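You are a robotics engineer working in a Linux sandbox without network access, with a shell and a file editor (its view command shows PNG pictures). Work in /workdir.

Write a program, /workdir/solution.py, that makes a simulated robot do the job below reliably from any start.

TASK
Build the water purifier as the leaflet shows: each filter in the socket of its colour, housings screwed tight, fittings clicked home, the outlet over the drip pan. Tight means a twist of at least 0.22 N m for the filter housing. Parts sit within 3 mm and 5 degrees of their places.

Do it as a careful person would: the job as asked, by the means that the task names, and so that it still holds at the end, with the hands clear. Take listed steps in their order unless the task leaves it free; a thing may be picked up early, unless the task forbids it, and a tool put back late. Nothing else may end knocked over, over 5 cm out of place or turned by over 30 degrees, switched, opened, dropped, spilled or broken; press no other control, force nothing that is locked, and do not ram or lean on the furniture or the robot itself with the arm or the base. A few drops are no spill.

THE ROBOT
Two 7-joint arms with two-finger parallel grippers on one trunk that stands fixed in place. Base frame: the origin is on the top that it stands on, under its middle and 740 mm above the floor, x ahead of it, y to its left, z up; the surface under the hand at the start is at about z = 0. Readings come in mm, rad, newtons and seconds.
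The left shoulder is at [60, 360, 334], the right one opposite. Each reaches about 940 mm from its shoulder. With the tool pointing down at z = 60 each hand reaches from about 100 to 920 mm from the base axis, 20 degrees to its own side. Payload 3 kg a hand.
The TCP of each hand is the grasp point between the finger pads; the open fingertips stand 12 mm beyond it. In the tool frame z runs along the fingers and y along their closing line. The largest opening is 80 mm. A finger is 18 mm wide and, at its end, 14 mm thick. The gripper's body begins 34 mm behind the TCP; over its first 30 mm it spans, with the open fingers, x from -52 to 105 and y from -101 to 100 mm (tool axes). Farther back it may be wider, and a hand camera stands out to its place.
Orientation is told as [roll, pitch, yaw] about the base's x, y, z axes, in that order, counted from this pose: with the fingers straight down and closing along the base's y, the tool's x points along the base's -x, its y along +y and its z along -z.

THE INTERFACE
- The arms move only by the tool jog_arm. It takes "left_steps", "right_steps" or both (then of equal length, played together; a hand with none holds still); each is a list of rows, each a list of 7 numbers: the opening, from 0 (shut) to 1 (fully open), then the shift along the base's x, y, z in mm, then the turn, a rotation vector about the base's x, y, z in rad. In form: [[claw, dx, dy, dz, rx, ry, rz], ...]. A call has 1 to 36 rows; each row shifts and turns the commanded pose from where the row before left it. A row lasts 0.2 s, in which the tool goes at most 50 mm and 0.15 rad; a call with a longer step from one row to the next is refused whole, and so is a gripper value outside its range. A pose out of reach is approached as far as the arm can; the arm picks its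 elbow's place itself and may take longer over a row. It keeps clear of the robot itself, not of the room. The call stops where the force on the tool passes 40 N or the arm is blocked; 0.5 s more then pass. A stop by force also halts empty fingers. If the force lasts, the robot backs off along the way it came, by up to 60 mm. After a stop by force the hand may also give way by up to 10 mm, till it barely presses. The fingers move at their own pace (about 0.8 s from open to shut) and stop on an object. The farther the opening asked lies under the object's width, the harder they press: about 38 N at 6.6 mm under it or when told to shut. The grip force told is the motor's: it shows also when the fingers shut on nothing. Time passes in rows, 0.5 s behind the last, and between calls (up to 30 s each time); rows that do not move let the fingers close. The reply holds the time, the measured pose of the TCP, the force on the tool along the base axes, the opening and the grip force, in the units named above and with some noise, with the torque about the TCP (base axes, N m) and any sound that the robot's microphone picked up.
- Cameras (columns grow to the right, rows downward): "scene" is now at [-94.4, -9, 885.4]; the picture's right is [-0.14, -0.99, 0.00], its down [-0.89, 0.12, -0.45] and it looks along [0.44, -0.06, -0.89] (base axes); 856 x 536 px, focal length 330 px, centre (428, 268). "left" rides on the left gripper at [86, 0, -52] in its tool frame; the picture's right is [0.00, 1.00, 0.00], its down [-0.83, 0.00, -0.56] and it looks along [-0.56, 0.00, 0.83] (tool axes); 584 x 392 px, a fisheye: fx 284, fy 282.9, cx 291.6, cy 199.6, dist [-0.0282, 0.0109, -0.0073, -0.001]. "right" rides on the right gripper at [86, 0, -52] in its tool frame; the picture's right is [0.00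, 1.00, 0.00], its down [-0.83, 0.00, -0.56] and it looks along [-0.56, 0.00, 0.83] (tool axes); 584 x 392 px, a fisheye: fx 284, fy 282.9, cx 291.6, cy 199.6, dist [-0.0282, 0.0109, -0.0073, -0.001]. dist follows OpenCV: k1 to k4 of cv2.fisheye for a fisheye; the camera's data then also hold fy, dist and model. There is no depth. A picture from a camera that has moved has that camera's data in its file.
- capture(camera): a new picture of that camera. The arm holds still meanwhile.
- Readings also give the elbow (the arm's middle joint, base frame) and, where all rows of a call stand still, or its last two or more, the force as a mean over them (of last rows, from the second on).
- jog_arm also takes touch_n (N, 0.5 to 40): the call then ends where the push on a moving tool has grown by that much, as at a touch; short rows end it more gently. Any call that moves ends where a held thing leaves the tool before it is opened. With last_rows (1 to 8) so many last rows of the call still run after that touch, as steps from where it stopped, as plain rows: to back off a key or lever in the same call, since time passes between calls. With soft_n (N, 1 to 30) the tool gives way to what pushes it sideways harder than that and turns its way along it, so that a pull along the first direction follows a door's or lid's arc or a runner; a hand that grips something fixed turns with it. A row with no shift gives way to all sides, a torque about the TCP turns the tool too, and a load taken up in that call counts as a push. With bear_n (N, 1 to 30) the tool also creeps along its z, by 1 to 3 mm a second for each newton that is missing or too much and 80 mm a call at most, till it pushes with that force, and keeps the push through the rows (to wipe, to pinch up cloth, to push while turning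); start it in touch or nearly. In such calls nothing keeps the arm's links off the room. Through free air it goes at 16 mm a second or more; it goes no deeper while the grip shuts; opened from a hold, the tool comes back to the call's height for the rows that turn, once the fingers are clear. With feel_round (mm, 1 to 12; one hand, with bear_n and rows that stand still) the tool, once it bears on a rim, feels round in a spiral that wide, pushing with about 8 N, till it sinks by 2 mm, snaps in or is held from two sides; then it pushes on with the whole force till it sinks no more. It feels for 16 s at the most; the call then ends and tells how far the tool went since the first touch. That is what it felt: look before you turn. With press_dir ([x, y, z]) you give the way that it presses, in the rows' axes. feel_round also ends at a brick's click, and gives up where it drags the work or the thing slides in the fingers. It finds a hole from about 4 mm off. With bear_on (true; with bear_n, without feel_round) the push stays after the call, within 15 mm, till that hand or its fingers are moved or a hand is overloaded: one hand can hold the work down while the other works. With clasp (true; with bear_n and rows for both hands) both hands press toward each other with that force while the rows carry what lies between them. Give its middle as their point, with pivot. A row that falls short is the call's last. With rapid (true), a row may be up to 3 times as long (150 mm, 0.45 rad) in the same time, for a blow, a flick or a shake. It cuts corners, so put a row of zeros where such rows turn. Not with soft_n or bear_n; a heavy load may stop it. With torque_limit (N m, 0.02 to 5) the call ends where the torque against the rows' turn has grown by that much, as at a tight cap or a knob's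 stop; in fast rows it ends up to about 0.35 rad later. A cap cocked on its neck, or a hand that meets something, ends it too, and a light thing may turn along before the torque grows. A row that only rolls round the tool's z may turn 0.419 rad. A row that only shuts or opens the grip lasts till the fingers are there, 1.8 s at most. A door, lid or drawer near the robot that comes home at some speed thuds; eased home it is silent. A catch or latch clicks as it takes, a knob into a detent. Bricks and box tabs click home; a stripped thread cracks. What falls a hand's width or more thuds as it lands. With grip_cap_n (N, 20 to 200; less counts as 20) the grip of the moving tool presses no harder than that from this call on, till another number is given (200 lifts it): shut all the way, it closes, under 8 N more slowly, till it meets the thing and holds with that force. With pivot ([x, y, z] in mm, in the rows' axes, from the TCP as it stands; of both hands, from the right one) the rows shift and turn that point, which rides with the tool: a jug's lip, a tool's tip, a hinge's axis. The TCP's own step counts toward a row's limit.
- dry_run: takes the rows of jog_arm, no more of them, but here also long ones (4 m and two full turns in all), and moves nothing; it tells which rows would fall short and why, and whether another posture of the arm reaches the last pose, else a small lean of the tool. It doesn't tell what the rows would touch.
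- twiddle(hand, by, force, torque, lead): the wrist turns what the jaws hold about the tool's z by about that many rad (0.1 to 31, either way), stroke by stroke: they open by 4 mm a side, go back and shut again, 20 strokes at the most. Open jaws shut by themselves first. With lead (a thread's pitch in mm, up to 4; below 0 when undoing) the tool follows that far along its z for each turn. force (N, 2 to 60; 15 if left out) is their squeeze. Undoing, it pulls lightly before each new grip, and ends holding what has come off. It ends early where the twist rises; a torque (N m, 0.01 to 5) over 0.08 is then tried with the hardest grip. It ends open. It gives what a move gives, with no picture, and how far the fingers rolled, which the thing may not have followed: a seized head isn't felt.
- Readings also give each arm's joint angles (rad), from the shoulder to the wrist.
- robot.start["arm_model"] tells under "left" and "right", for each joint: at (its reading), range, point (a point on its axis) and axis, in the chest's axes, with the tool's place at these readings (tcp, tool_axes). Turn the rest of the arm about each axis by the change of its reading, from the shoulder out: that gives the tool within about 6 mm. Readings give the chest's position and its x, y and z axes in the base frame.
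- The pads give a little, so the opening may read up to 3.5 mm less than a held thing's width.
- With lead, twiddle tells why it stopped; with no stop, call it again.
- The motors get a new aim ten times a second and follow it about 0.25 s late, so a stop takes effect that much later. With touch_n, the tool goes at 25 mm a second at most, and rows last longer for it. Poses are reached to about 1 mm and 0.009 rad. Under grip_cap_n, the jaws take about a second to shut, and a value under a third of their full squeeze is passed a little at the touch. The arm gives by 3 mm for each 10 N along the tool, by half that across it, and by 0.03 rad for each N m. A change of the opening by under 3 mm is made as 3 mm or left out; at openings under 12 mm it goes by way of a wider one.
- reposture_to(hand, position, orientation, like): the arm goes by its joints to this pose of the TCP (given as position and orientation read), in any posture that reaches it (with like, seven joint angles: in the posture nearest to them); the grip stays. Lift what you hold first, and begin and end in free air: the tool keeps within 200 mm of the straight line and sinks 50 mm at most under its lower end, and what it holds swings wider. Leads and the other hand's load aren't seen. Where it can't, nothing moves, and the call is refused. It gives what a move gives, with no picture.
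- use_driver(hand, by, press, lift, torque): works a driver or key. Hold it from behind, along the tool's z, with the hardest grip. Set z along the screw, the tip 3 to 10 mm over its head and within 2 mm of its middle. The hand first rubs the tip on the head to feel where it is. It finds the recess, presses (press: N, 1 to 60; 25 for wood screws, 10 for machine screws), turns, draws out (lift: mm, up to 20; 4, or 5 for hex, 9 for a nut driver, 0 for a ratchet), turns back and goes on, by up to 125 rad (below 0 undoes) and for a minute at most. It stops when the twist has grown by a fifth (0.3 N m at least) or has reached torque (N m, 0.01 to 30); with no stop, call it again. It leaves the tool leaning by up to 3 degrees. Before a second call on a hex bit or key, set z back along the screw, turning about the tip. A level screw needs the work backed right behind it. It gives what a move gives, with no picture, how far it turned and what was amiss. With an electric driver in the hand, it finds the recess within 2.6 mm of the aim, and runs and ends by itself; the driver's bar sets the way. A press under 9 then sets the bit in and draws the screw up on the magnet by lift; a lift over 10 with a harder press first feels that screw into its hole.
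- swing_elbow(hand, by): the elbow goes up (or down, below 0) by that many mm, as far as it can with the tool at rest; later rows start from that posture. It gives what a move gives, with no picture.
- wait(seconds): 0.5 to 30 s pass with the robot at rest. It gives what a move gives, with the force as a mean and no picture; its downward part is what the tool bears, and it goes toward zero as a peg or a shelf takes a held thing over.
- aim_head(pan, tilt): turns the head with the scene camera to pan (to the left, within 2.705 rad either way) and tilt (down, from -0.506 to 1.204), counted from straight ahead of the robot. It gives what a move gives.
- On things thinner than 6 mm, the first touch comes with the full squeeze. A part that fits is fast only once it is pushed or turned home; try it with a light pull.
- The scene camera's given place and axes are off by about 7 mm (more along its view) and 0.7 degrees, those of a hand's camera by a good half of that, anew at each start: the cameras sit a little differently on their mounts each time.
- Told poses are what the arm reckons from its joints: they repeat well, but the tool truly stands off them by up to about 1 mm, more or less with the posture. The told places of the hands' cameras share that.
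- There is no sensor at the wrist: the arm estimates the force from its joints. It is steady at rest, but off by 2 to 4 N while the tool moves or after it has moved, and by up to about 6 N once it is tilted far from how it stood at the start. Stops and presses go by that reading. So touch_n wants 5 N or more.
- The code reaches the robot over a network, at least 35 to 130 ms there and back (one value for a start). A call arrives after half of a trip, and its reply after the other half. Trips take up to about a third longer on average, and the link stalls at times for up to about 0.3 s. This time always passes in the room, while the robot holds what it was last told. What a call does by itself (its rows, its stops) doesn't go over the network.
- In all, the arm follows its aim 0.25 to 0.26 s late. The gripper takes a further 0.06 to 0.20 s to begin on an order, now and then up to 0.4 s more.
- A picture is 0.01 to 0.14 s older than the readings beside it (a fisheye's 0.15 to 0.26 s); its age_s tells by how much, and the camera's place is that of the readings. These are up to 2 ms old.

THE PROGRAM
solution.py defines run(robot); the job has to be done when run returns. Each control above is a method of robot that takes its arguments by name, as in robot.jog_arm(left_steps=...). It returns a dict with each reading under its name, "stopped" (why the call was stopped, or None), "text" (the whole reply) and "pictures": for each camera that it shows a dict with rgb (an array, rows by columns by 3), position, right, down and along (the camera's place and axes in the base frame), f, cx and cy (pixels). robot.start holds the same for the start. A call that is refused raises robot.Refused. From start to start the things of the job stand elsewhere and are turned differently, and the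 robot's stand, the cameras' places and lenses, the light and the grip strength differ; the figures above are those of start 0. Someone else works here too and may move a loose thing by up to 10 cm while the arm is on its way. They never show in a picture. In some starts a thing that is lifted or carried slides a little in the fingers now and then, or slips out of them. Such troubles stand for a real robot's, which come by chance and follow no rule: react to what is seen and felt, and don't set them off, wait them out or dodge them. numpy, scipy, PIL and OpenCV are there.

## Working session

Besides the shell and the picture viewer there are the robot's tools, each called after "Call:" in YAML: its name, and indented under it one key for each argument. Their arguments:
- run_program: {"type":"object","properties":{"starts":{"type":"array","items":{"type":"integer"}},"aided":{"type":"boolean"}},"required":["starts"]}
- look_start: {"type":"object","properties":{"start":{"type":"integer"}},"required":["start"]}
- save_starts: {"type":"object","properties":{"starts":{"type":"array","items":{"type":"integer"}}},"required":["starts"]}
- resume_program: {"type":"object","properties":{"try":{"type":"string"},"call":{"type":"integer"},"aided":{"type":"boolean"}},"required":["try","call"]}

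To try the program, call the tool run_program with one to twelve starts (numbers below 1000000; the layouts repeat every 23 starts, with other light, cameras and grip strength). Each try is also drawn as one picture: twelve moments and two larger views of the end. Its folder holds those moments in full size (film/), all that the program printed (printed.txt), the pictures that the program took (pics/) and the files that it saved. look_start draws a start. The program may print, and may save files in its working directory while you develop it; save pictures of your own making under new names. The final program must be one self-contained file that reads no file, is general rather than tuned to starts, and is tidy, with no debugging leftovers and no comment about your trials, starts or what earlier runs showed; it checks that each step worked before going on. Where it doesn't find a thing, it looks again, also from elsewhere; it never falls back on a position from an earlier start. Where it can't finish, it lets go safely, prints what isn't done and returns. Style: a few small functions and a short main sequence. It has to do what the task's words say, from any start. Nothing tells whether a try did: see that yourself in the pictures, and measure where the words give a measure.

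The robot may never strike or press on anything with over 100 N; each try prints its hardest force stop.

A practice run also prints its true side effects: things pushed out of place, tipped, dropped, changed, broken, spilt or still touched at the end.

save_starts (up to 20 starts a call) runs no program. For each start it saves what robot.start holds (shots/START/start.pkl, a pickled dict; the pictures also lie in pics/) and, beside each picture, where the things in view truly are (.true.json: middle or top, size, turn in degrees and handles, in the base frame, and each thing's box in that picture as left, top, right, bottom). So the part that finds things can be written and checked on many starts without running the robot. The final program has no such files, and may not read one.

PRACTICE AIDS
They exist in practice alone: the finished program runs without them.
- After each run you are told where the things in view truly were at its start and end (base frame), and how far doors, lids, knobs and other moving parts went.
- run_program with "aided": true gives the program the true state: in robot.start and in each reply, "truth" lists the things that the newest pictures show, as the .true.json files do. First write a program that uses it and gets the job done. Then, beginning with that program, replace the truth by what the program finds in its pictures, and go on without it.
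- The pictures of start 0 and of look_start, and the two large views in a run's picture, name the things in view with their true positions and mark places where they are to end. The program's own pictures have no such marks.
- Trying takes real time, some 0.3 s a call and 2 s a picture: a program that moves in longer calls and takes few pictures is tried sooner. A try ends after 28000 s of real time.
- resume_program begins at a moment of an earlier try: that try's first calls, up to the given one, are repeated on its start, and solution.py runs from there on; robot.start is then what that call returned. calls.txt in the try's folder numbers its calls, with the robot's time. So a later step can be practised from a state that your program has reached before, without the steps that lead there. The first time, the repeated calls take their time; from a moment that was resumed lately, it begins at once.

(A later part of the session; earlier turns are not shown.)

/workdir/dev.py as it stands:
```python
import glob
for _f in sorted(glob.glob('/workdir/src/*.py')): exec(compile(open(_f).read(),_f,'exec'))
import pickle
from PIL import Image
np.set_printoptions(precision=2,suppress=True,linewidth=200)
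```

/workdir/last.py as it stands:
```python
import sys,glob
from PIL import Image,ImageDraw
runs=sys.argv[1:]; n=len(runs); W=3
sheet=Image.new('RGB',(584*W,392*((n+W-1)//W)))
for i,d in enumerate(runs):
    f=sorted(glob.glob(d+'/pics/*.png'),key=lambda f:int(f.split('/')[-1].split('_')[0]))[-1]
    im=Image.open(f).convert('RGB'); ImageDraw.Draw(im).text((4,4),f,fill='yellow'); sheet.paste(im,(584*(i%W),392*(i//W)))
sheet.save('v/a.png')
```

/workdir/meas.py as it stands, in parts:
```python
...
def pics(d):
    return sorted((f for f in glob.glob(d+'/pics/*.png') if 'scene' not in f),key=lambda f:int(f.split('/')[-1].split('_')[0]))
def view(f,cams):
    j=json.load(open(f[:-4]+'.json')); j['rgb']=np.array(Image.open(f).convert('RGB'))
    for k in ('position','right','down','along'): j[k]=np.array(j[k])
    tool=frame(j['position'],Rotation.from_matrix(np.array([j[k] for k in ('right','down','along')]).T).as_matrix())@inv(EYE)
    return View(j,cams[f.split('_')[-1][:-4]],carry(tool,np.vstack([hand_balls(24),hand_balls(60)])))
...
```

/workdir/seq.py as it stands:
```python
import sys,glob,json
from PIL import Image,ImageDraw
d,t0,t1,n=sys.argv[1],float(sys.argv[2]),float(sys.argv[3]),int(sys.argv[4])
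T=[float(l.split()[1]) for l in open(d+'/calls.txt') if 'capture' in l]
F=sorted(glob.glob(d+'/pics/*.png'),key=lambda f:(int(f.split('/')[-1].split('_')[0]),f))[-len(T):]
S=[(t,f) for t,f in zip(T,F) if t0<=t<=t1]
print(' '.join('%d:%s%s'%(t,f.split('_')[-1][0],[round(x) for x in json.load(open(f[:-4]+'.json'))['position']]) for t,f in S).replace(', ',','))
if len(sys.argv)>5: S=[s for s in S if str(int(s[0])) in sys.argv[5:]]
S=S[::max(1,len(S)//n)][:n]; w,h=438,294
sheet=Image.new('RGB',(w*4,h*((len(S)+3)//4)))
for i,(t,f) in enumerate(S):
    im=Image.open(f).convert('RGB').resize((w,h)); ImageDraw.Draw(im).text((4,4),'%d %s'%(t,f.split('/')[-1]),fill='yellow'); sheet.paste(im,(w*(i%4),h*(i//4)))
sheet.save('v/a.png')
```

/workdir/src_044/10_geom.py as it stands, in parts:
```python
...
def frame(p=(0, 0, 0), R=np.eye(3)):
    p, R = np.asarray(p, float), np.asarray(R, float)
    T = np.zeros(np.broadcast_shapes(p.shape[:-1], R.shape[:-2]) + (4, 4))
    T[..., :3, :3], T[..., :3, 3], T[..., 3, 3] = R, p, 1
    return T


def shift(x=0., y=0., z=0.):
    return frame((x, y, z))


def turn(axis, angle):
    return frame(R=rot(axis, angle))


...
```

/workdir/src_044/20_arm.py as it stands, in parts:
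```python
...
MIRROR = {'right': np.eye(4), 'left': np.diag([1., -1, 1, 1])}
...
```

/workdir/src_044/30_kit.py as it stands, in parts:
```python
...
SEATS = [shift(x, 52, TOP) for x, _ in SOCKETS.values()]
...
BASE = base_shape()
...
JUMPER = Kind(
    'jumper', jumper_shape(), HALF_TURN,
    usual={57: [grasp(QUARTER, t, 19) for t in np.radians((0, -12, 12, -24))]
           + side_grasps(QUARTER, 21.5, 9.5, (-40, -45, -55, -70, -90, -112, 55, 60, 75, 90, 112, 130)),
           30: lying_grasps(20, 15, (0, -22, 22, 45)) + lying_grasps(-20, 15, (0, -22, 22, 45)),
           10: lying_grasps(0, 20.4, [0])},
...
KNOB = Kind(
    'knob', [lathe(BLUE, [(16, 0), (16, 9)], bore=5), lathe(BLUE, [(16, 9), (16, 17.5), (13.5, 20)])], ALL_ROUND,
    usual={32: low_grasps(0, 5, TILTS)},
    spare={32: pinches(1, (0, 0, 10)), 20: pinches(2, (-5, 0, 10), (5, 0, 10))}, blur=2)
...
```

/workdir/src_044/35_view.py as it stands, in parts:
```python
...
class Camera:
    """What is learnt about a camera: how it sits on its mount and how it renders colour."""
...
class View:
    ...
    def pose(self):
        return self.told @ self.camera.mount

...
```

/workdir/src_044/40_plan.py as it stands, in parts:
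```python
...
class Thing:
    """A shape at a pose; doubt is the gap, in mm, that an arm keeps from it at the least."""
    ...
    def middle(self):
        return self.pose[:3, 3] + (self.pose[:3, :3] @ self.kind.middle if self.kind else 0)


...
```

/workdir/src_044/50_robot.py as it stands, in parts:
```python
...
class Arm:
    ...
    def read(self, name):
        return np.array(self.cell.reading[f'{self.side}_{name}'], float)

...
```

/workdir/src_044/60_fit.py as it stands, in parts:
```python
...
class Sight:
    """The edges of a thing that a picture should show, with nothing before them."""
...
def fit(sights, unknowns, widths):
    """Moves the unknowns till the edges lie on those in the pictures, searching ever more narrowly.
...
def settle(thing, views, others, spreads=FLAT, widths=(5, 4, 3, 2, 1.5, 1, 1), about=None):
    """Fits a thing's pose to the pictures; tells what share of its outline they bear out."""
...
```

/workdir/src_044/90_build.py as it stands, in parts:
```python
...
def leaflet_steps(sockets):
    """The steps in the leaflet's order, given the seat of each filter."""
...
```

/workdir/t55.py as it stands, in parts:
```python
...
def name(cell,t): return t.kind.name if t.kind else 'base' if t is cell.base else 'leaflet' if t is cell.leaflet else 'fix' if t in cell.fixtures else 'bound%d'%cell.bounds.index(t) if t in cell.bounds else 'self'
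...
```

View /workdir/v/a.png

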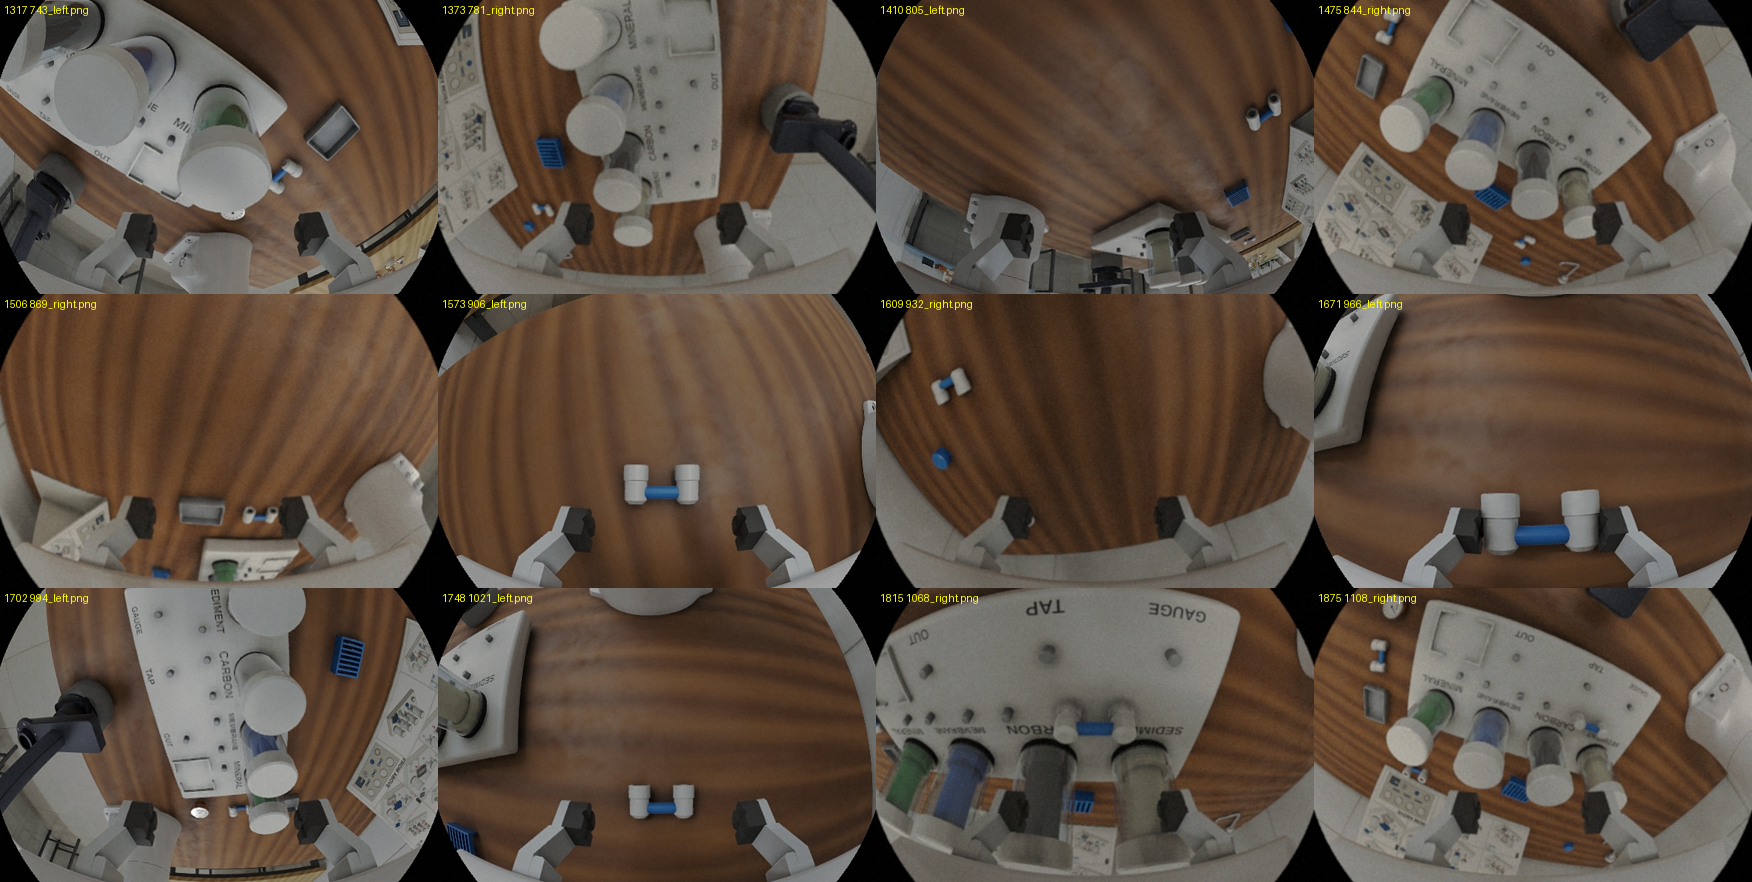

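```bash
cd /workdir; grep twiddle runs/044_start202/calls.txt | tr '\n' ';'; echo; T=$(grep twiddle runs/044_start202/calls.txt | awk 'NR==6{a=$2} NR==7{print a, $2}'); python3 seq.py runs/044_start202 $T 12
```

```text
371 588.5 s twiddle;372 626.6 s twiddle;473 822.0 s twiddle;474 859.3 s twiddle;625 1133.2 s twiddle;626 1171.0 s twiddle;806 1508.9 s twiddle;807 1547.0 s twiddle;
1173:r[437,-67,242] 1177:r[269,-65,309] 1179:r[335,-82,310] 1187:l[370,175,310] 1189:l[336,180,311] 1212:r[224,306,147] 1229:l[205,49,310] 1238:r[335,-83,309] 1245:l[369,175,310] 1249:l[336,180,311] 1260:r[268,182,216] 1265:r[296,180,216] 1271:r[401,284,216] 1276:r[296,389,216] 1298:r[208,316,147] 1314:l[205,48,310] 1322:r[334,-83,310] 1328:l[370,175,311] 1331:l[336,180,310] 1341:r[248,182,216] 1346:r[302,181,216] 1352:r[379,283,216] 1357:r[275,388,216] 1393:r[282,174,216] 1397:r[309,171,215] 1403:r[413,275,216] 1407:r[309,380,216] 1418:r[444,297,148] 1437:r[410,-101,334]
```

View /workdir/v/a.png

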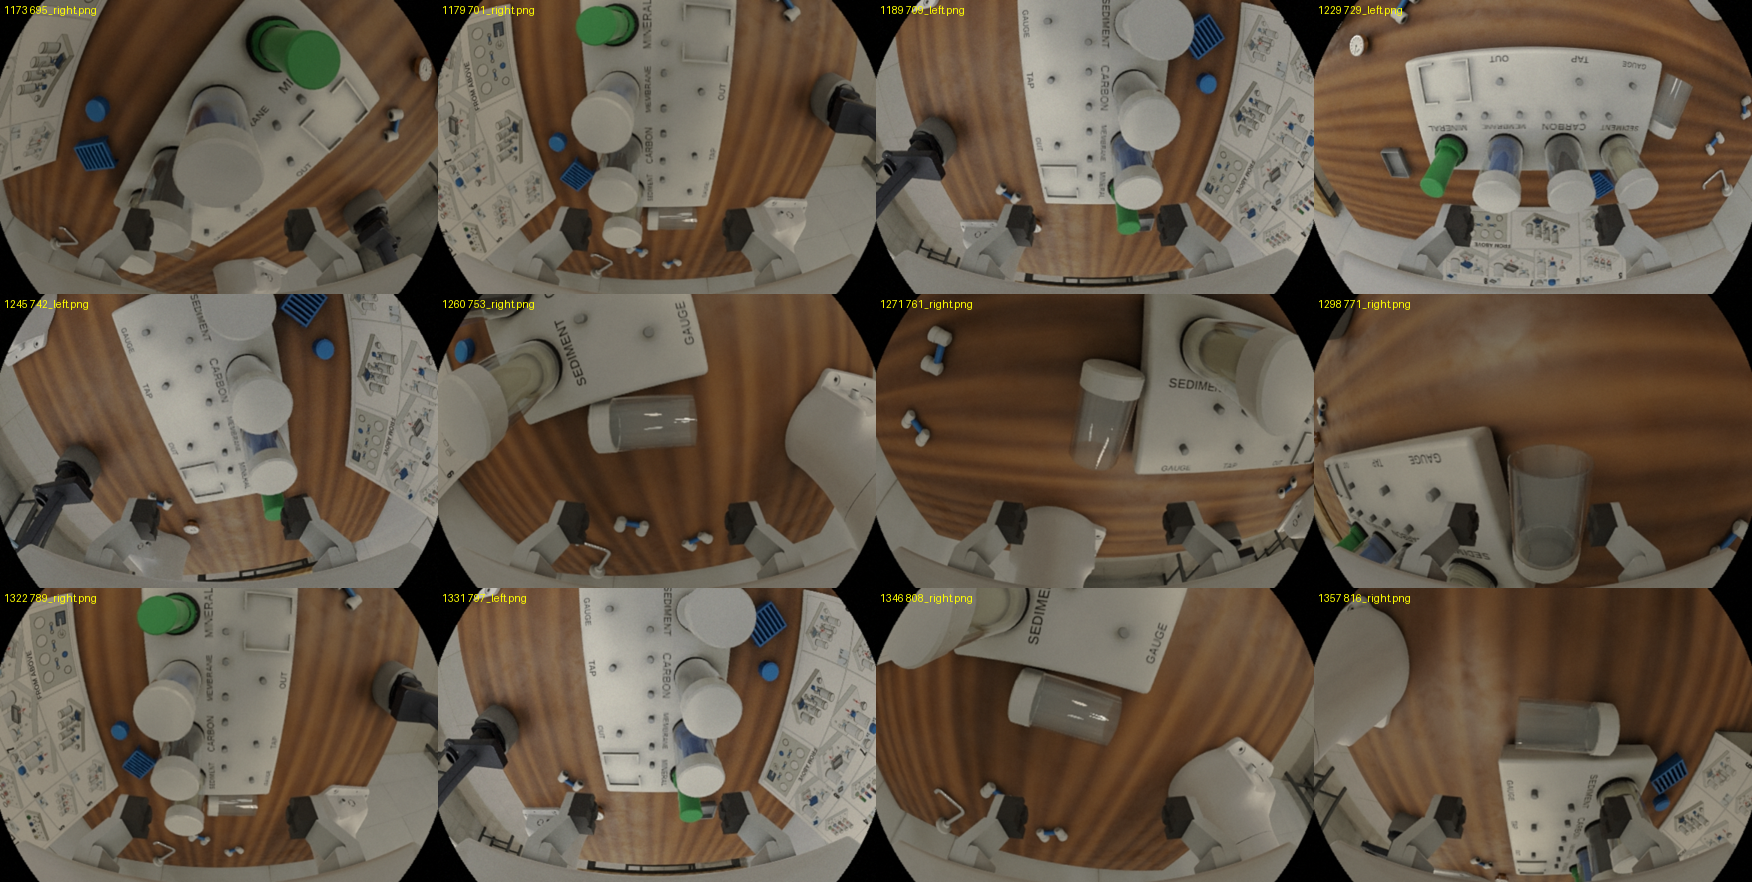

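```bash
cd /workdir; md5sum solution.py
```

```text
5c7c0257d9f5c5939f54c388611b1927  solution.py
```

Call:
run_program:
  starts: [206,207,208,209,210,211]

```text
start 206: the program ran to its end; ended at 2098 s after 1166 calls; force stops 0; side effects: none; picture: runs/045_start206/film.png
truly, at the start (base frame, mm): purifier base middle [336.0, 258.0, 31.0], turned -91.0 degrees; gasket middle [137.0, 457.0, 4.0], turned -81.0 degrees; sediment filter middle [204.0, -27.0, 48.0], turned -28.0 degrees; gasket middle [509.0, -150.0, 4.0], turned 168.0 degrees; carbon filter middle [157.0, 582.0, 48.0], turned -80.0 degrees; gasket middle [306.0, 514.0, 4.0], turned 58.0 degrees; membrane filter middle [428.0, 523.0, 48.0], turned 106.0 degrees; gasket middle [109.0, -96.0, 4.0], turned 126.0 degrees; mineral filter middle [131.0, 98.0, 48.0], turned -171.0 degrees; drip pan middle [493.0, 161.0, 9.0], turned -106.0 degrees; drip grid middle [518.0, 301.0, 10.0], turned -132.0 degrees; filter housing middle [202.0, 693.0, 29.0], turned -173.0 degrees; filter housing middle [448.0, -27.0, 29.0], turned 84.0 degrees; filter housing middle [512.0, 414.0, 29.0], turned -89.0 degrees; filter housing middle [283.0, -3.0, 29.0], turned 93.0 degrees; pressure gauge middle [346.0, -124.0, 13.0], turned -84.0 degrees
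truly, at the end (base frame, mm): purifier base middle [334.0, 257.0, 31.0], turned -91.0 degrees; gasket middle [384.0, 122.0, 44.0], turned -37.0 degrees; sediment filter middle [389.0, 391.0, 88.0], turned 91.0 degrees; gasket middle [388.0, 391.0, 44.0], turned 138.0 degrees; carbon filter middle [387.0, 301.0, 88.0], turned 173.0 degrees; gasket middle [385.0, 212.0, 44.0], turned -48.0 degrees; membrane filter middle [386.0, 211.0, 88.0], turned 30.0 degrees; gasket middle [387.0, 301.0, 44.0], turned 81.0 degrees; mineral filter middle [384.0, 122.0, 88.0], turned -157.0 degrees; drip pan middle [272.0, 134.0, 49.0], turned -91.0 degrees; drip grid middle [272.0, 134.0, 54.0], turned 89.0 degrees; filter housing middle [387.0, 301.0, 98.0], turned -158.0 degrees; filter housing middle [389.0, 391.0, 98.0], turned -143.0 degrees; filter housing middle [384.0, 121.0, 99.0], turned 176.0 degrees; filter housing middle [385.0, 211.0, 99.0], turned 176.0 degrees; pressure gauge middle [279.0, 398.0, 53.0], turned -131.0 degrees
Trouble with the step "gasket 2": the left hand did not get to its place.
Trouble with the step "gasket 2": the gasket slipped out of the fingers.
Trouble with the step "gasket 4": no way to move the gasket.
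Trouble with the step "gasket 4": the gasket slipped out of the fingers.
Trouble with the step "housing 1": the gauge has been moved.
Trouble with the step "drip grid": the drip grid slipped out of the fingers.

start 207: the program ran to its end; ended at 1779 s after 1002 calls; force stops 0; side effects: none; picture: runs/045_start207/film.png
truly, at the start (base frame, mm): purifier base middle [335.0, -150.0, 31.0], turned -90.0 degrees; gasket middle [222.0, 152.0, 4.0], turned 126.0 degrees; sediment filter middle [475.0, -150.0, 48.0], turned -61.0 degrees; gasket middle [162.0, -126.0, 4.0], turned -73.0 degrees; carbon filter middle [407.0, 145.0, 48.0], turned -2.0 degrees; gasket middle [123.0, -27.0, 4.0], turned 76.0 degrees; membrane filter middle [368.0, 82.0, 48.0], turned -120.0 degrees; mineral filter middle [503.0, -351.0, 48.0], turned 84.0 degrees; drip pan middle [412.0, -464.0, 9.0], turned 74.0 degrees; drip grid middle [491.0, 84.0, 10.0], turned -29.0 degrees; filter housing middle [458.0, 217.0, 29.0], turned -17.0 degrees; filter housing middle [535.0, -479.0, 29.0], turned 6.0 degrees; filter housing middle [589.0, 202.0, 29.0], turned -70.0 degrees; filter housing middle [293.0, -397.0, 29.0], turned -3.0 degrees; flow knob middle [495.0, -4.0, 10.0], turned 88.0 degrees; outlet pipe middle [372.0, 356.0, 13.0], turned 157.0 degrees
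truly, at the end (base frame, mm): purifier base middle [334.0, -150.0, 31.0], turned -90.0 degrees; gasket middle [386.0, -15.0, 44.0], turned 96.0 degrees; sediment filter middle [386.0, -15.0, 88.0], turned -45.0 degrees; gasket middle [387.0, -105.0, 44.0], turned -26.0 degrees; carbon filter middle [386.0, -105.0, 88.0], turned -17.0 degrees; gasket middle [386.0, -285.0, 44.0], turned -178.0 degrees; membrane filter middle [387.0, -195.0, 88.0], turned -136.0 degrees; gasket middle [386.0, -194.0, 44.0], turned -121.0 degrees; mineral filter middle [386.0, -285.0, 88.0], turned 83.0 degrees; drip pan middle [273.0, -276.0, 49.0], turned 90.0 degrees; drip grid middle [273.0, -275.0, 54.0], turned 90.0 degrees; filter housing middle [386.0, -15.0, 99.0], turned -169.0 degrees; filter housing middle [386.0, -195.0, 98.0], turned 170.0 degrees; filter housing middle [386.0, -105.0, 98.0], turned 158.0 degrees; filter housing middle [386.0, -285.0, 98.0], turned -61.0 degrees; pressure gauge middle [276.0, -10.0, 53.0], turned 91.0 degrees
Trouble with the step "drip pan": the drip pan does not go into its seat.

start 208: the program ran to its end; ended at 1854 s after 1010 calls; force stops 0; side effects: none; picture: runs/045_start208/film.png
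truly, at the start (base frame, mm): purifier base middle [298.0, 139.0, 31.0], turned 178.0 degrees; sediment filter middle [324.0, -492.0, 48.0], turned -108.0 degrees; gasket middle [212.0, -169.0, 4.0], turned 30.0 degrees; carbon filter middle [370.0, 383.0, 48.0], turned -132.0 degrees; membrane filter middle [306.0, 590.0, 48.0], turned 104.0 degrees; gasket middle [254.0, -47.0, 4.0], turned 28.0 degrees; mineral filter middle [290.0, -216.0, 48.0], turned 4.0 degrees; drip pan middle [392.0, -85.0, 9.0], turned -83.0 degrees; drip grid middle [310.0, 302.0, 10.0], turned 57.0 degrees; filter housing middle [639.0, 403.0, 29.0], turned -25.0 degrees; filter housing middle [516.0, -258.0, 29.0], turned -136.0 degrees; filter housing middle [344.0, 475.0, 29.0], turned 174.0 degrees; filter housing middle [538.0, -406.0, 29.0], turned 157.0 degrees; pressure gauge middle [126.0, -222.0, 13.0], turned 114.0 degrees; flow knob middle [513.0, 430.0, 10.0], turned -110.0 degrees; outlet pipe middle [485.0, 528.0, 13.0], turned -15.0 degrees
truly, at the end (base frame, mm): purifier base middle [297.0, 138.0, 31.0], turned 177.0 degrees; gasket middle [160.0, 92.0, 44.0], turned -165.0 degrees; sediment filter middle [429.0, 79.0, 88.0], turned -81.0 degrees; gasket middle [429.0, 79.0, 44.0], turned 52.0 degrees; carbon filter middle [340.0, 84.0, 88.0], turned -45.0 degrees; gasket middle [249.0, 88.0, 44.0], turned 145.0 degrees; membrane filter middle [250.0, 87.0, 88.0], turned -19.0 degrees; gasket middle [339.0, 83.0, 44.0], turned 28.0 degrees; mineral filter middle [160.0, 92.0, 88.0], turned 1.0 degrees; drip pan middle [175.0, 204.0, 49.0], turned 177.0 degrees; drip grid middle [175.0, 204.0, 54.0], turned -3.0 degrees; filter housing middle [250.0, 88.0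, 98.0], turned 80.0 degrees; filter housing middle [160.0, 92.0, 98.0], turned 81.0 degrees; filter housing middle [429.0, 79.0, 98.0], turned -174.0 degrees; filter housing middle [340.0, 84.0, 98.0], turned -173.0 degrees; pressure gauge middle [440.0, 189.0, 53.0], turned 82.0 degrees
Trouble with the step "outlet": the outlet does not go into its seat.

start 209: the program ran to its end; ended at 1744 s after 962 calls; force stops 0; side effects: none; picture: runs/045_start209/film.png
truly, at the start (base frame, mm): purifier base middle [323.0, -71.0, 31.0], turned -91.0 degrees; gasket middle [341.0, 480.0, 4.0], turned -148.0 degrees; sediment filter middle [421.0, -536.0, 48.0], turned 79.0 degrees; gasket middle [490.0, -56.0, 4.0], turned 24.0 degrees; carbon filter middle [237.0, 344.0, 48.0], turned 117.0 degrees; gasket middle [290.0, 191.0, 4.0], turned 37.0 degrees; membrane filter middle [296.0, 292.0, 48.0], turned 82.0 degrees; gasket middle [495.0, -445.0, 4.0], turned -44.0 degrees; mineral filter middle [397.0, -302.0, 48.0], turned 103.0 degrees; drip pan middle [479.0, -220.0, 9.0], turned -87.0 degrees; drip grid middle [495.0, 133.0, 10.0], turned -20.0 degrees; filter housing middle [165.0, 189.0, 29.0], turned -6.0 degrees; filter housing middle [246.0, -383.0, 29.0], turned 110.0 degrees; filter housing middle [477.0, 289.0, 29.0], turned 132.0 degrees; filter housing middle [249.0, -514.0, 29.0], turned -157.0 degrees; pressure gauge middle [338.0, -393.0, 13.0], turned -54.0 degrees
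truly, at the end (base frame, mm): purifier base middle [321.0, -71.0, 31.0], turned -91.0 degrees; gasket middle [372.0, -207.0, 44.0], turned 95.0 degrees; sediment filter middle [375.0, 63.0, 88.0], turned 124.0 degrees; gasket middle [375.0, 64.0, 44.0], turned 24.0 degrees; carbon filter middle [374.0, -27.0, 88.0], turned 117.0 degrees; gasket middle [374.0, -27.0, 44.0], turned 26.0 degrees; membrane filter middle [373.0, -116.0, 88.0], turned 82.0 degrees; gasket middle [372.0, -116.0, 44.0], turned 2.0 degrees; mineral filter middle [372.0, -207.0, 88.0], turned 103.0 degrees; drip pan middle [259.0, -196.0, 49.0], turned 89.0 degrees; drip grid middle [259.0, -195.0, 54.0], turned 89.0 degrees; filter housing middle [372.0, -207.0, 99.0], turned 146.0 degrees; filter housing middle [373.0, -117.0, 98.0], turned -174.0 degrees; filter housing middle [375.0, 63.0, 99.0], turned -170.0 degrees; filter housing middle [374.0, -27.0, 98.0], turned 157.0 degrees; pressure gauge middle [265.0, 70.0, 53.0], turned -130.0 degrees

start 210: the program ran to its end; ended at 1840 s after 976 calls; force stops 1, the hardest at 40 N; side effects: none; picture: runs/045_start210/film.png
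truly, at the start (base frame, mm): purifier base middle [335.0, -150.0, 31.0], turned -90.0 degrees; gasket middle [160.0, -138.0, 4.0], turned -60.0 degrees; sediment filter middle [552.0, -435.0, 48.0], turned 127.0 degrees; gasket middle [512.0, -344.0, 4.0], turned 65.0 degrees; carbon filter middle [369.0, 320.0, 48.0], turned 115.0 degrees; gasket middle [326.0, 178.0, 4.0], turned 176.0 degrees; membrane filter middle [461.0, 409.0, 48.0], turned -14.0 degrees; gasket middle [242.0, -458.0, 4.0], turned -24.0 degrees; mineral filter middle [373.0, -603.0, 48.0], turned 40.0 degrees; drip pan middle [496.0, -146.0, 9.0], turned 80.0 degrees; drip grid middle [469.0, 239.0, 10.0], turned 122.0 degrees; filter housing middle [514.0, 19.0, 29.0], turned 29.0 degrees; filter housing middle [538.0, -529.0, 29.0], turned 13.0 degrees; filter housing middle [67.0, 202.0, 29.0], turned -170.0 degrees; pressure gauge middle [329.0, -460.0, 13.0], turned 32.0 degrees; flow knob middle [192.0, -257.0, 10.0], turned 131.0 degrees
truly, at the end (base frame, mm): purifier base middle [335.0, -150.0, 31.0], turned -90.0 degrees; gasket middle [386.0, -195.0, 44.0], turned -14.0 degrees; sediment filter middle [387.0, -15.0, 88.0], turned -142.0 degrees; gasket middle [387.0, -104.0, 44.0], turned 96.0 degrees; carbon filter middle [387.0, -105.0, 88.0], turned 85.0 degrees; gasket middle [387.0, -15.0, 44.0], turned 145.0 degrees; membrane filter middle [387.0, -195.0, 88.0], turned -90.0 degrees; gasket middle [386.0, -285.0, 44.0], turned 20.0 degrees; mineral filter middle [386.0, -285.0, 88.0], turned 70.0 degrees; drip pan middle [273.0, -275.0, 49.0], turned -91.0 degrees; drip grid middle [274.0, -274.0, 54.0], turned 90.0 degrees; filter housing middle [387.0, -15.0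, 98.0], turned -142.0 degrees; filter housing middle [387.0, -195.0, 98.0], turned 158.0 degrees; filter housing middle [386.0, -285.0, 98.0], turned -179.0 degrees; filter housing middle [387.0, -105.0, 98.0], turned 174.0 degrees; pressure gauge middle [277.0, -10.0, 53.0], turned 166.0 degrees
Trouble with the step "jumper 2": the jumper slipped out of the fingers.

start 211: the program ran to its end; ended at 3799 s after 1990 calls; force stops 0; side effects: none; picture: runs/045_start211/film.png
truly, at the start (base frame, mm): purifier base middle [330.0, 246.0, 31.0], turned -89.0 degrees; gasket middle [246.0, 776.0, 4.0], turned 65.0 degrees; sediment filter middle [459.0, -132.0, 48.0], turned -170.0 degrees; gasket middle [151.0, 244.0, 4.0], turned 134.0 degrees; carbon filter middle [383.0, 491.0, 48.0], turned 166.0 degrees; gasket middle [338.0, 635.0, 4.0], turned -111.0 degrees; membrane filter middle [451.0, 548.0, 48.0], turned -141.0 degrees; gasket middle [274.0, -36.0, 4.0], turned -178.0 degrees; mineral filter middle [419.0, -188.0, 48.0], turned 94.0 degrees; drip pan middle [505.0, 39.0, 9.0], turned 168.0 degrees; drip grid middle [509.0, 261.0, 10.0], turned 131.0 degrees; filter housing middle [528.0, 491.0, 29.0], turned -93.0 degrees; filter housing middle [502.0, 154.0, 29.0], turned 159.0 degrees; filter housing middle [479.0, 356.0, 29.0], turned -92.0 degrees; filter housing middle [567.0, -154.0, 29.0], turned -57.0 degrees; pressure gauge middle [145.0, 59.0, 13.0], turned -162.0 degrees
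truly, at the end (base frame, mm): purifier base middle [328.0, 245.0, 31.0], turned -90.0 degrees; gasket middle [380.0, 291.0, 44.0], turned 66.0 degrees; sediment filter middle [379.0, 380.0, 88.0], turned -139.0 degrees; gasket middle [381.0, 111.0, 44.0], turned 165.0 degrees; carbon filter middle [380.0, 290.0, 88.0], turned 151.0 degrees; gasket middle [380.0, 200.0, 44.0], turned -140.0 degrees; membrane filter middle [380.0, 200.0, 88.0], turned -170.0 degrees; gasket middle [378.0, 380.0, 44.0], turned -86.0 degrees; mineral filter middle [381.0, 110.0, 88.0], turned 110.0 degrees; drip pan middle [268.0, 120.0, 49.0], turned 90.0 degrees; drip grid middle [269.0, 121.0, 54.0], turned 91.0 degrees; filter housing middle [380.0, 290.0, 98.0], turned 157.0 degrees; filter housing middle [380.0, 200.0, 98.0], turned -14.0 degrees; filter housing middle [381.0, 110.0, 99.0], turned 159.0 degrees; filter housing middle [379.0, 380.0, 98.0], turned 170.0 degrees; pressure gauge middle [269.0, 384.0, 53.0], turned 124.0 degrees
Trouble with the step "housing 3": the housing does not screw tight.
Trouble with the step "outlet": the outlet is not where it was.
Trouble with the step "outlet": no way to move the outlet.
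Trouble with the step "outlet": the outlet is not where it was left.
Trouble with the step "outlet": no way to move the outlet.
Trouble with the step "outlet": the outlet is not where it was left.
Trouble with the step "outlet": no way to move the outlet.
Trouble with the step "outlet": the outlet is not where it was left.
Trouble with the step "outlet": no outlet is to be seen.
Trouble with the step "outlet": no way to move the outlet.
Trouble with the step "outlet": the outlet is not where it was left.
Trouble with the step "outlet": no way to move the outlet.
Trouble with the step "outlet": the outlet is not where it was left.
```

```bash
cd /workdir; python3 last.py runs/045_start2{06,07,08,09,10,11}; python3 meas.py runs/045_start206 334 257 -91 runs/045_start207 334 -150 -90 runs/045_start208 297 138 177.3 runs/045_start209 321 -71 -90.7 runs/045_start210 335 -150 -90 runs/045_start211 328 245 -89.6; grep twiddle runs/045_start211/calls.txt | tr '\n' ';'
```

```text
045_start206 j1 s0.49 3.4mm 0.7deg | j2 s0.52 3.2mm 0.9deg | j3 s0.54 3.7mm 1.5deg | knob s0.65 3.9mm 1.1deg | outlet s0.56 1.3mm 0.2deg
045_start207 j1 s0.52 3.5mm 1.2deg | j2 s0.61 2.7mm 0.4deg | j3 s0.48 0.9mm 0.9deg | knob s0.91 2.1mm 2.6deg | outlet s0.68 2.3mm 2.7deg
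045_start208 j1 s0.49 1.7mm 1.1deg | j2 s0.54 1.1mm 0.9deg | j3 s0.57 0.5mm 0.5deg | knob s0.85 1.7mm 3.7deg | outlet s0.55 0.3mm 0.6deg
045_start209 j1 s0.56 1.7mm 0.6deg | j2 s0.58 1.7mm 0.2deg | j3 s0.49 1.3mm 1.5deg | knob s0.93 1.5mm 2.4deg | outlet s0.65 1.3mm 2.2deg
045_start210 j1 s0.58 2.1mm 1.0deg | j2 s0.60 1.6mm 0.3deg | j3 s0.52 1.0mm 1.1deg | knob s0.93 1.4mm 2.1deg | outlet s0.64 1.6mm 2.8deg
045_start211 j1 s0.49 1.6mm 0.5deg | j2 s0.46 2.2mm 0.5deg | j3 s0.57 1.4mm 0.2deg | knob s0.67 0.3mm 1.5deg | outlet s0.51 0.2mm 0.2deg
316 512.0 s twiddle;317 548.8 s twiddle;365 671.8 s twiddle;366 710.1 s twiddle;401 809.1 s twiddle;402 860.5 s twiddle;444 957.1 s twiddle;489 1070.2 s twiddle;490 1107.3 s twiddle;
```

View /workdir/v/a.png

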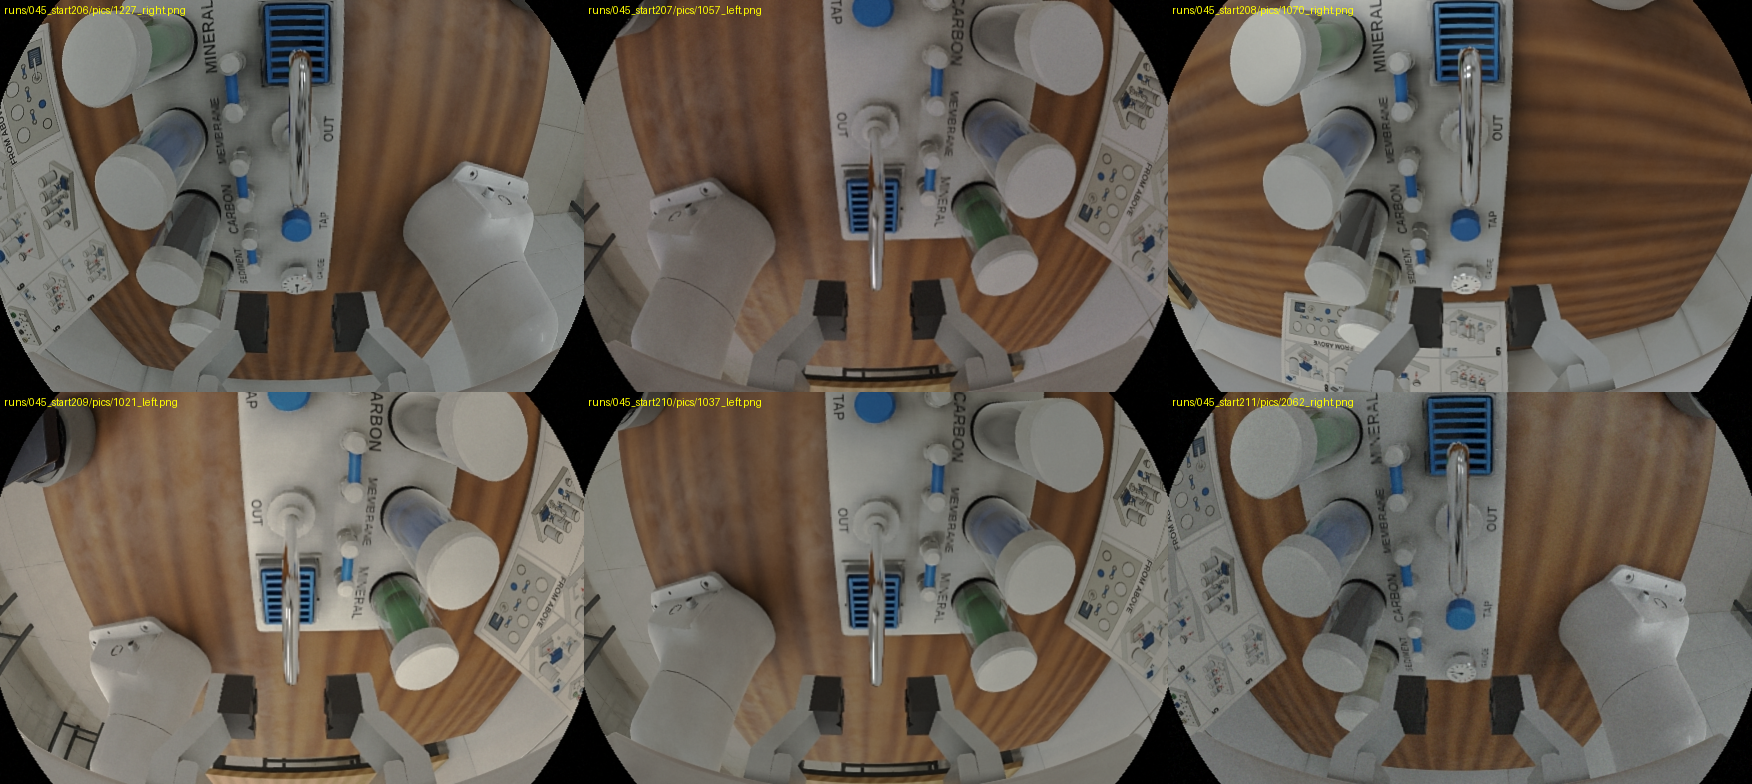

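```bash
cd /workdir; cat > meas2.py <<'E'
import sys
ARG=sys.argv[1:]; sys.argv=sys.argv[:1]
exec(open('meas.py').read())
for d,x,y,yaw in zip(ARG[::4],ARG[1::4],ARG[2::4],ARG[3::4]):
    cams={s:Camera() for s in MIRROR}; F=pics(d); [view(f,cams) for f in F[:12]]
    B=Thing(BASE,shift(float(x),float(y))@turn(2,np.radians(float(yaw))),0)
    near=lambda V:[v for v in V if norm(v.pose[:2,3]-B.middle[:2])<330]
    # mounts from the first pictures of the bare base, with a base pose of their own
    V0=near([view(f,cams) for f in F[:20]]); B0=Thing(BASE,B.pose,0)
    for w,slack in (((7,6,5,4,3),.01),((3,2,2,1.5),.1),((1.5,1,1),.1)):
        fit([Sight(v,B0,[]) for v in V0],[(B0,(20,20,.1,.0005,.0005,.1),frame(B0.middle))]+[(cams[s],(4,4,6,.008,.008,.008),None) for s in MIRROR]+[(v,np.repeat([slack,slack/1000],3),None) for v in V0],w)
    V=near([view(f,cams) for f in F[-(int(__import__('os').environ.get('N',22))):]])
    steps=leaflet_steps(SEATS); parts=lambda:[Thing(s.kind.shape,B.pose@s.seat,1,s.kind) for s in steps[:17]]
    for w,slack in (((5,4,3),.01),((3,2,2,1.5),.3),((1.5,1,1),.5)):
        fit([Sight(v,B,parts()) for v in V],[(B,(2,2,.1,.0005,.0005,.006),frame(B.middle))]+[(v,np.repeat([slack,slack/500],3),None) for v in V],w)
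    P=parts(); out=[]
    for s,p in zip(steps,P):
        if s.kind in (JUMPER,KNOB):
            seat=B.pose@s.seat; g=Thing(s.kind.shape,seat,0,s.kind); others=[q for q in P if q is not p]
            W=[v for v in V if settle(Thing(s.kind.shape,seat,0,s.kind),[v],others,(2,2,2,.03,.03,.05),(4,3,2,1.5,1,1),seat)>.4]
            sup=settle(g,W,others,(2,2,2,.03,.03,.05),(4,3,2,1.5,1,1),seat); e=p6(inv(seat)@g.pose)
            out.append('%s n%d %s %.1fdeg'%(s.name.replace('umper ',''),len(W),e[:3].round(1),norm(e[3:])))
    print(d[5:],' | '.join(out))
E
python3 meas2.py runs/045_start206 334 257 -91 runs/045_start207 334 -150 -90 runs/044_start203 337 150 -90 | tr -s ' '; sed -n '440,446p' runs/045_start211/calls.txt | tr '\n' ';'; echo; python3 seq.py runs/045_start211 1550 3800 16 | cut -c1-1500
```

```text
045_start206 j1 n7 [-0.1 -0.1 0.4] 0.5deg | j2 n10 [-0.1 -0.2 0.5] 0.7deg | j3 n8 [ 0.4 -0.3 1.1] 0.2deg | knob n8 [ 0.2 -0.1 -0.3] 3.7deg
045_start207 j1 n12 [ 0.2 -0.2 1. ] 0.6deg | j2 n13 [ 0.1 -0.3 0.9] 0.2deg | j3 n11 [ 0.1 -0.1 0.8] 0.2deg | knob n13 [ 0.4 -0. 0.2] 3.2deg
044_start203 j1 n8 [-0.3 0.1 1.2] 0.8deg | j2 n13 [-0.2 -0.4 0.8] 0.5deg | j3 n12 [ 0.6 -0. 0.7] 0.7deg | knob n11 [-0.2 0.2 -0.1] 1.3deg
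440 917.7 s reposture_to;441 919.5 s reposture_to;442 920.3 s reposture_to;443 921.9 s jog_arm;444 957.1 s twiddle;445 958.2 s jog_arm;446 959.3 s wait;
1553:r[458,245,310] 1557:r[327,375,310] 1581:l[477,682,205] 1600:l[479,-81,79] 1607:l[520,-82,102] 1618:r[415,-160,264] 1624:r[279,69,278] 1627:r[326,63,278] 1630:r[458,244,309] 1634:r[327,376,309] 1646:l[285,-108,216] 1657:r[389,-213,216] 1667:l[417,-7,217] 1671:l[390,-4,217] 1688:r[227,-122,323] 1692:r[378,-239,324] 1698:l[434,128,288] 1701:l[378,75,324] 1725:r[292,100,311] 1728:r[345,87,311] 1732:r[449,192,311] 1736:r[345,297,311] 1756:l[303,172,333] 1763:r[356,118,307] 1767:r[462,263,332] 1771:r[356,369,332] 1785:r[162,-176,431] 1789:r[391,-346,431] 1792:r[493,-140,431] 1799:l[140,95,432] 1801:l[236,151,433] 1805:l[543,191,441] 1807:l[495,578,441] 1811:l[163,617,432] 1814:l[265,820,432] 1817:l[515,751,441] 1846:r[623,-72,245] 1856:l[613,30,417] 1860:l[647,-49,417] 1863:l[670,-67,418] 1882:l[577,423,251] 1887:l[597,495,250] 1892:l[609,424,422] 1897:l[666,521,422] 1901:l[613,453,422] 1919:r[304,24,269] 1922:r[357,11,269] 1926:r[462,114,269] 1935:l[266,167,269] 1979:r[279,101,216] 1984:r[331,87,215] 1992:r[358,293,216] 1999:r[331,297,216] 2021:l[279,69,279] 2030:r[327,114,310] 2034:r[458,245,310] 2038:r[327,376,309] 2046:r[304,90,216] 2048:r[331,86,216] 2053:r[436,191,216] 2060:r[330,337,191] 2079:l[290,58,325] 2087:r[330,52,324] 2091:r[487,210,324] 2095:r[330,367,324] 2114:r[281,198,282] 2117:r[307,194,283] 2121:r[413,300,282] 2125:r[308,404,283] 2139:r[284,294,268] 2142:r[311,249,242] 2153:l[437,467,244] 2166:r[210,421,268] 2181:r[308,-375,431] 2184:r[375,-284,430] 2192:l[
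```

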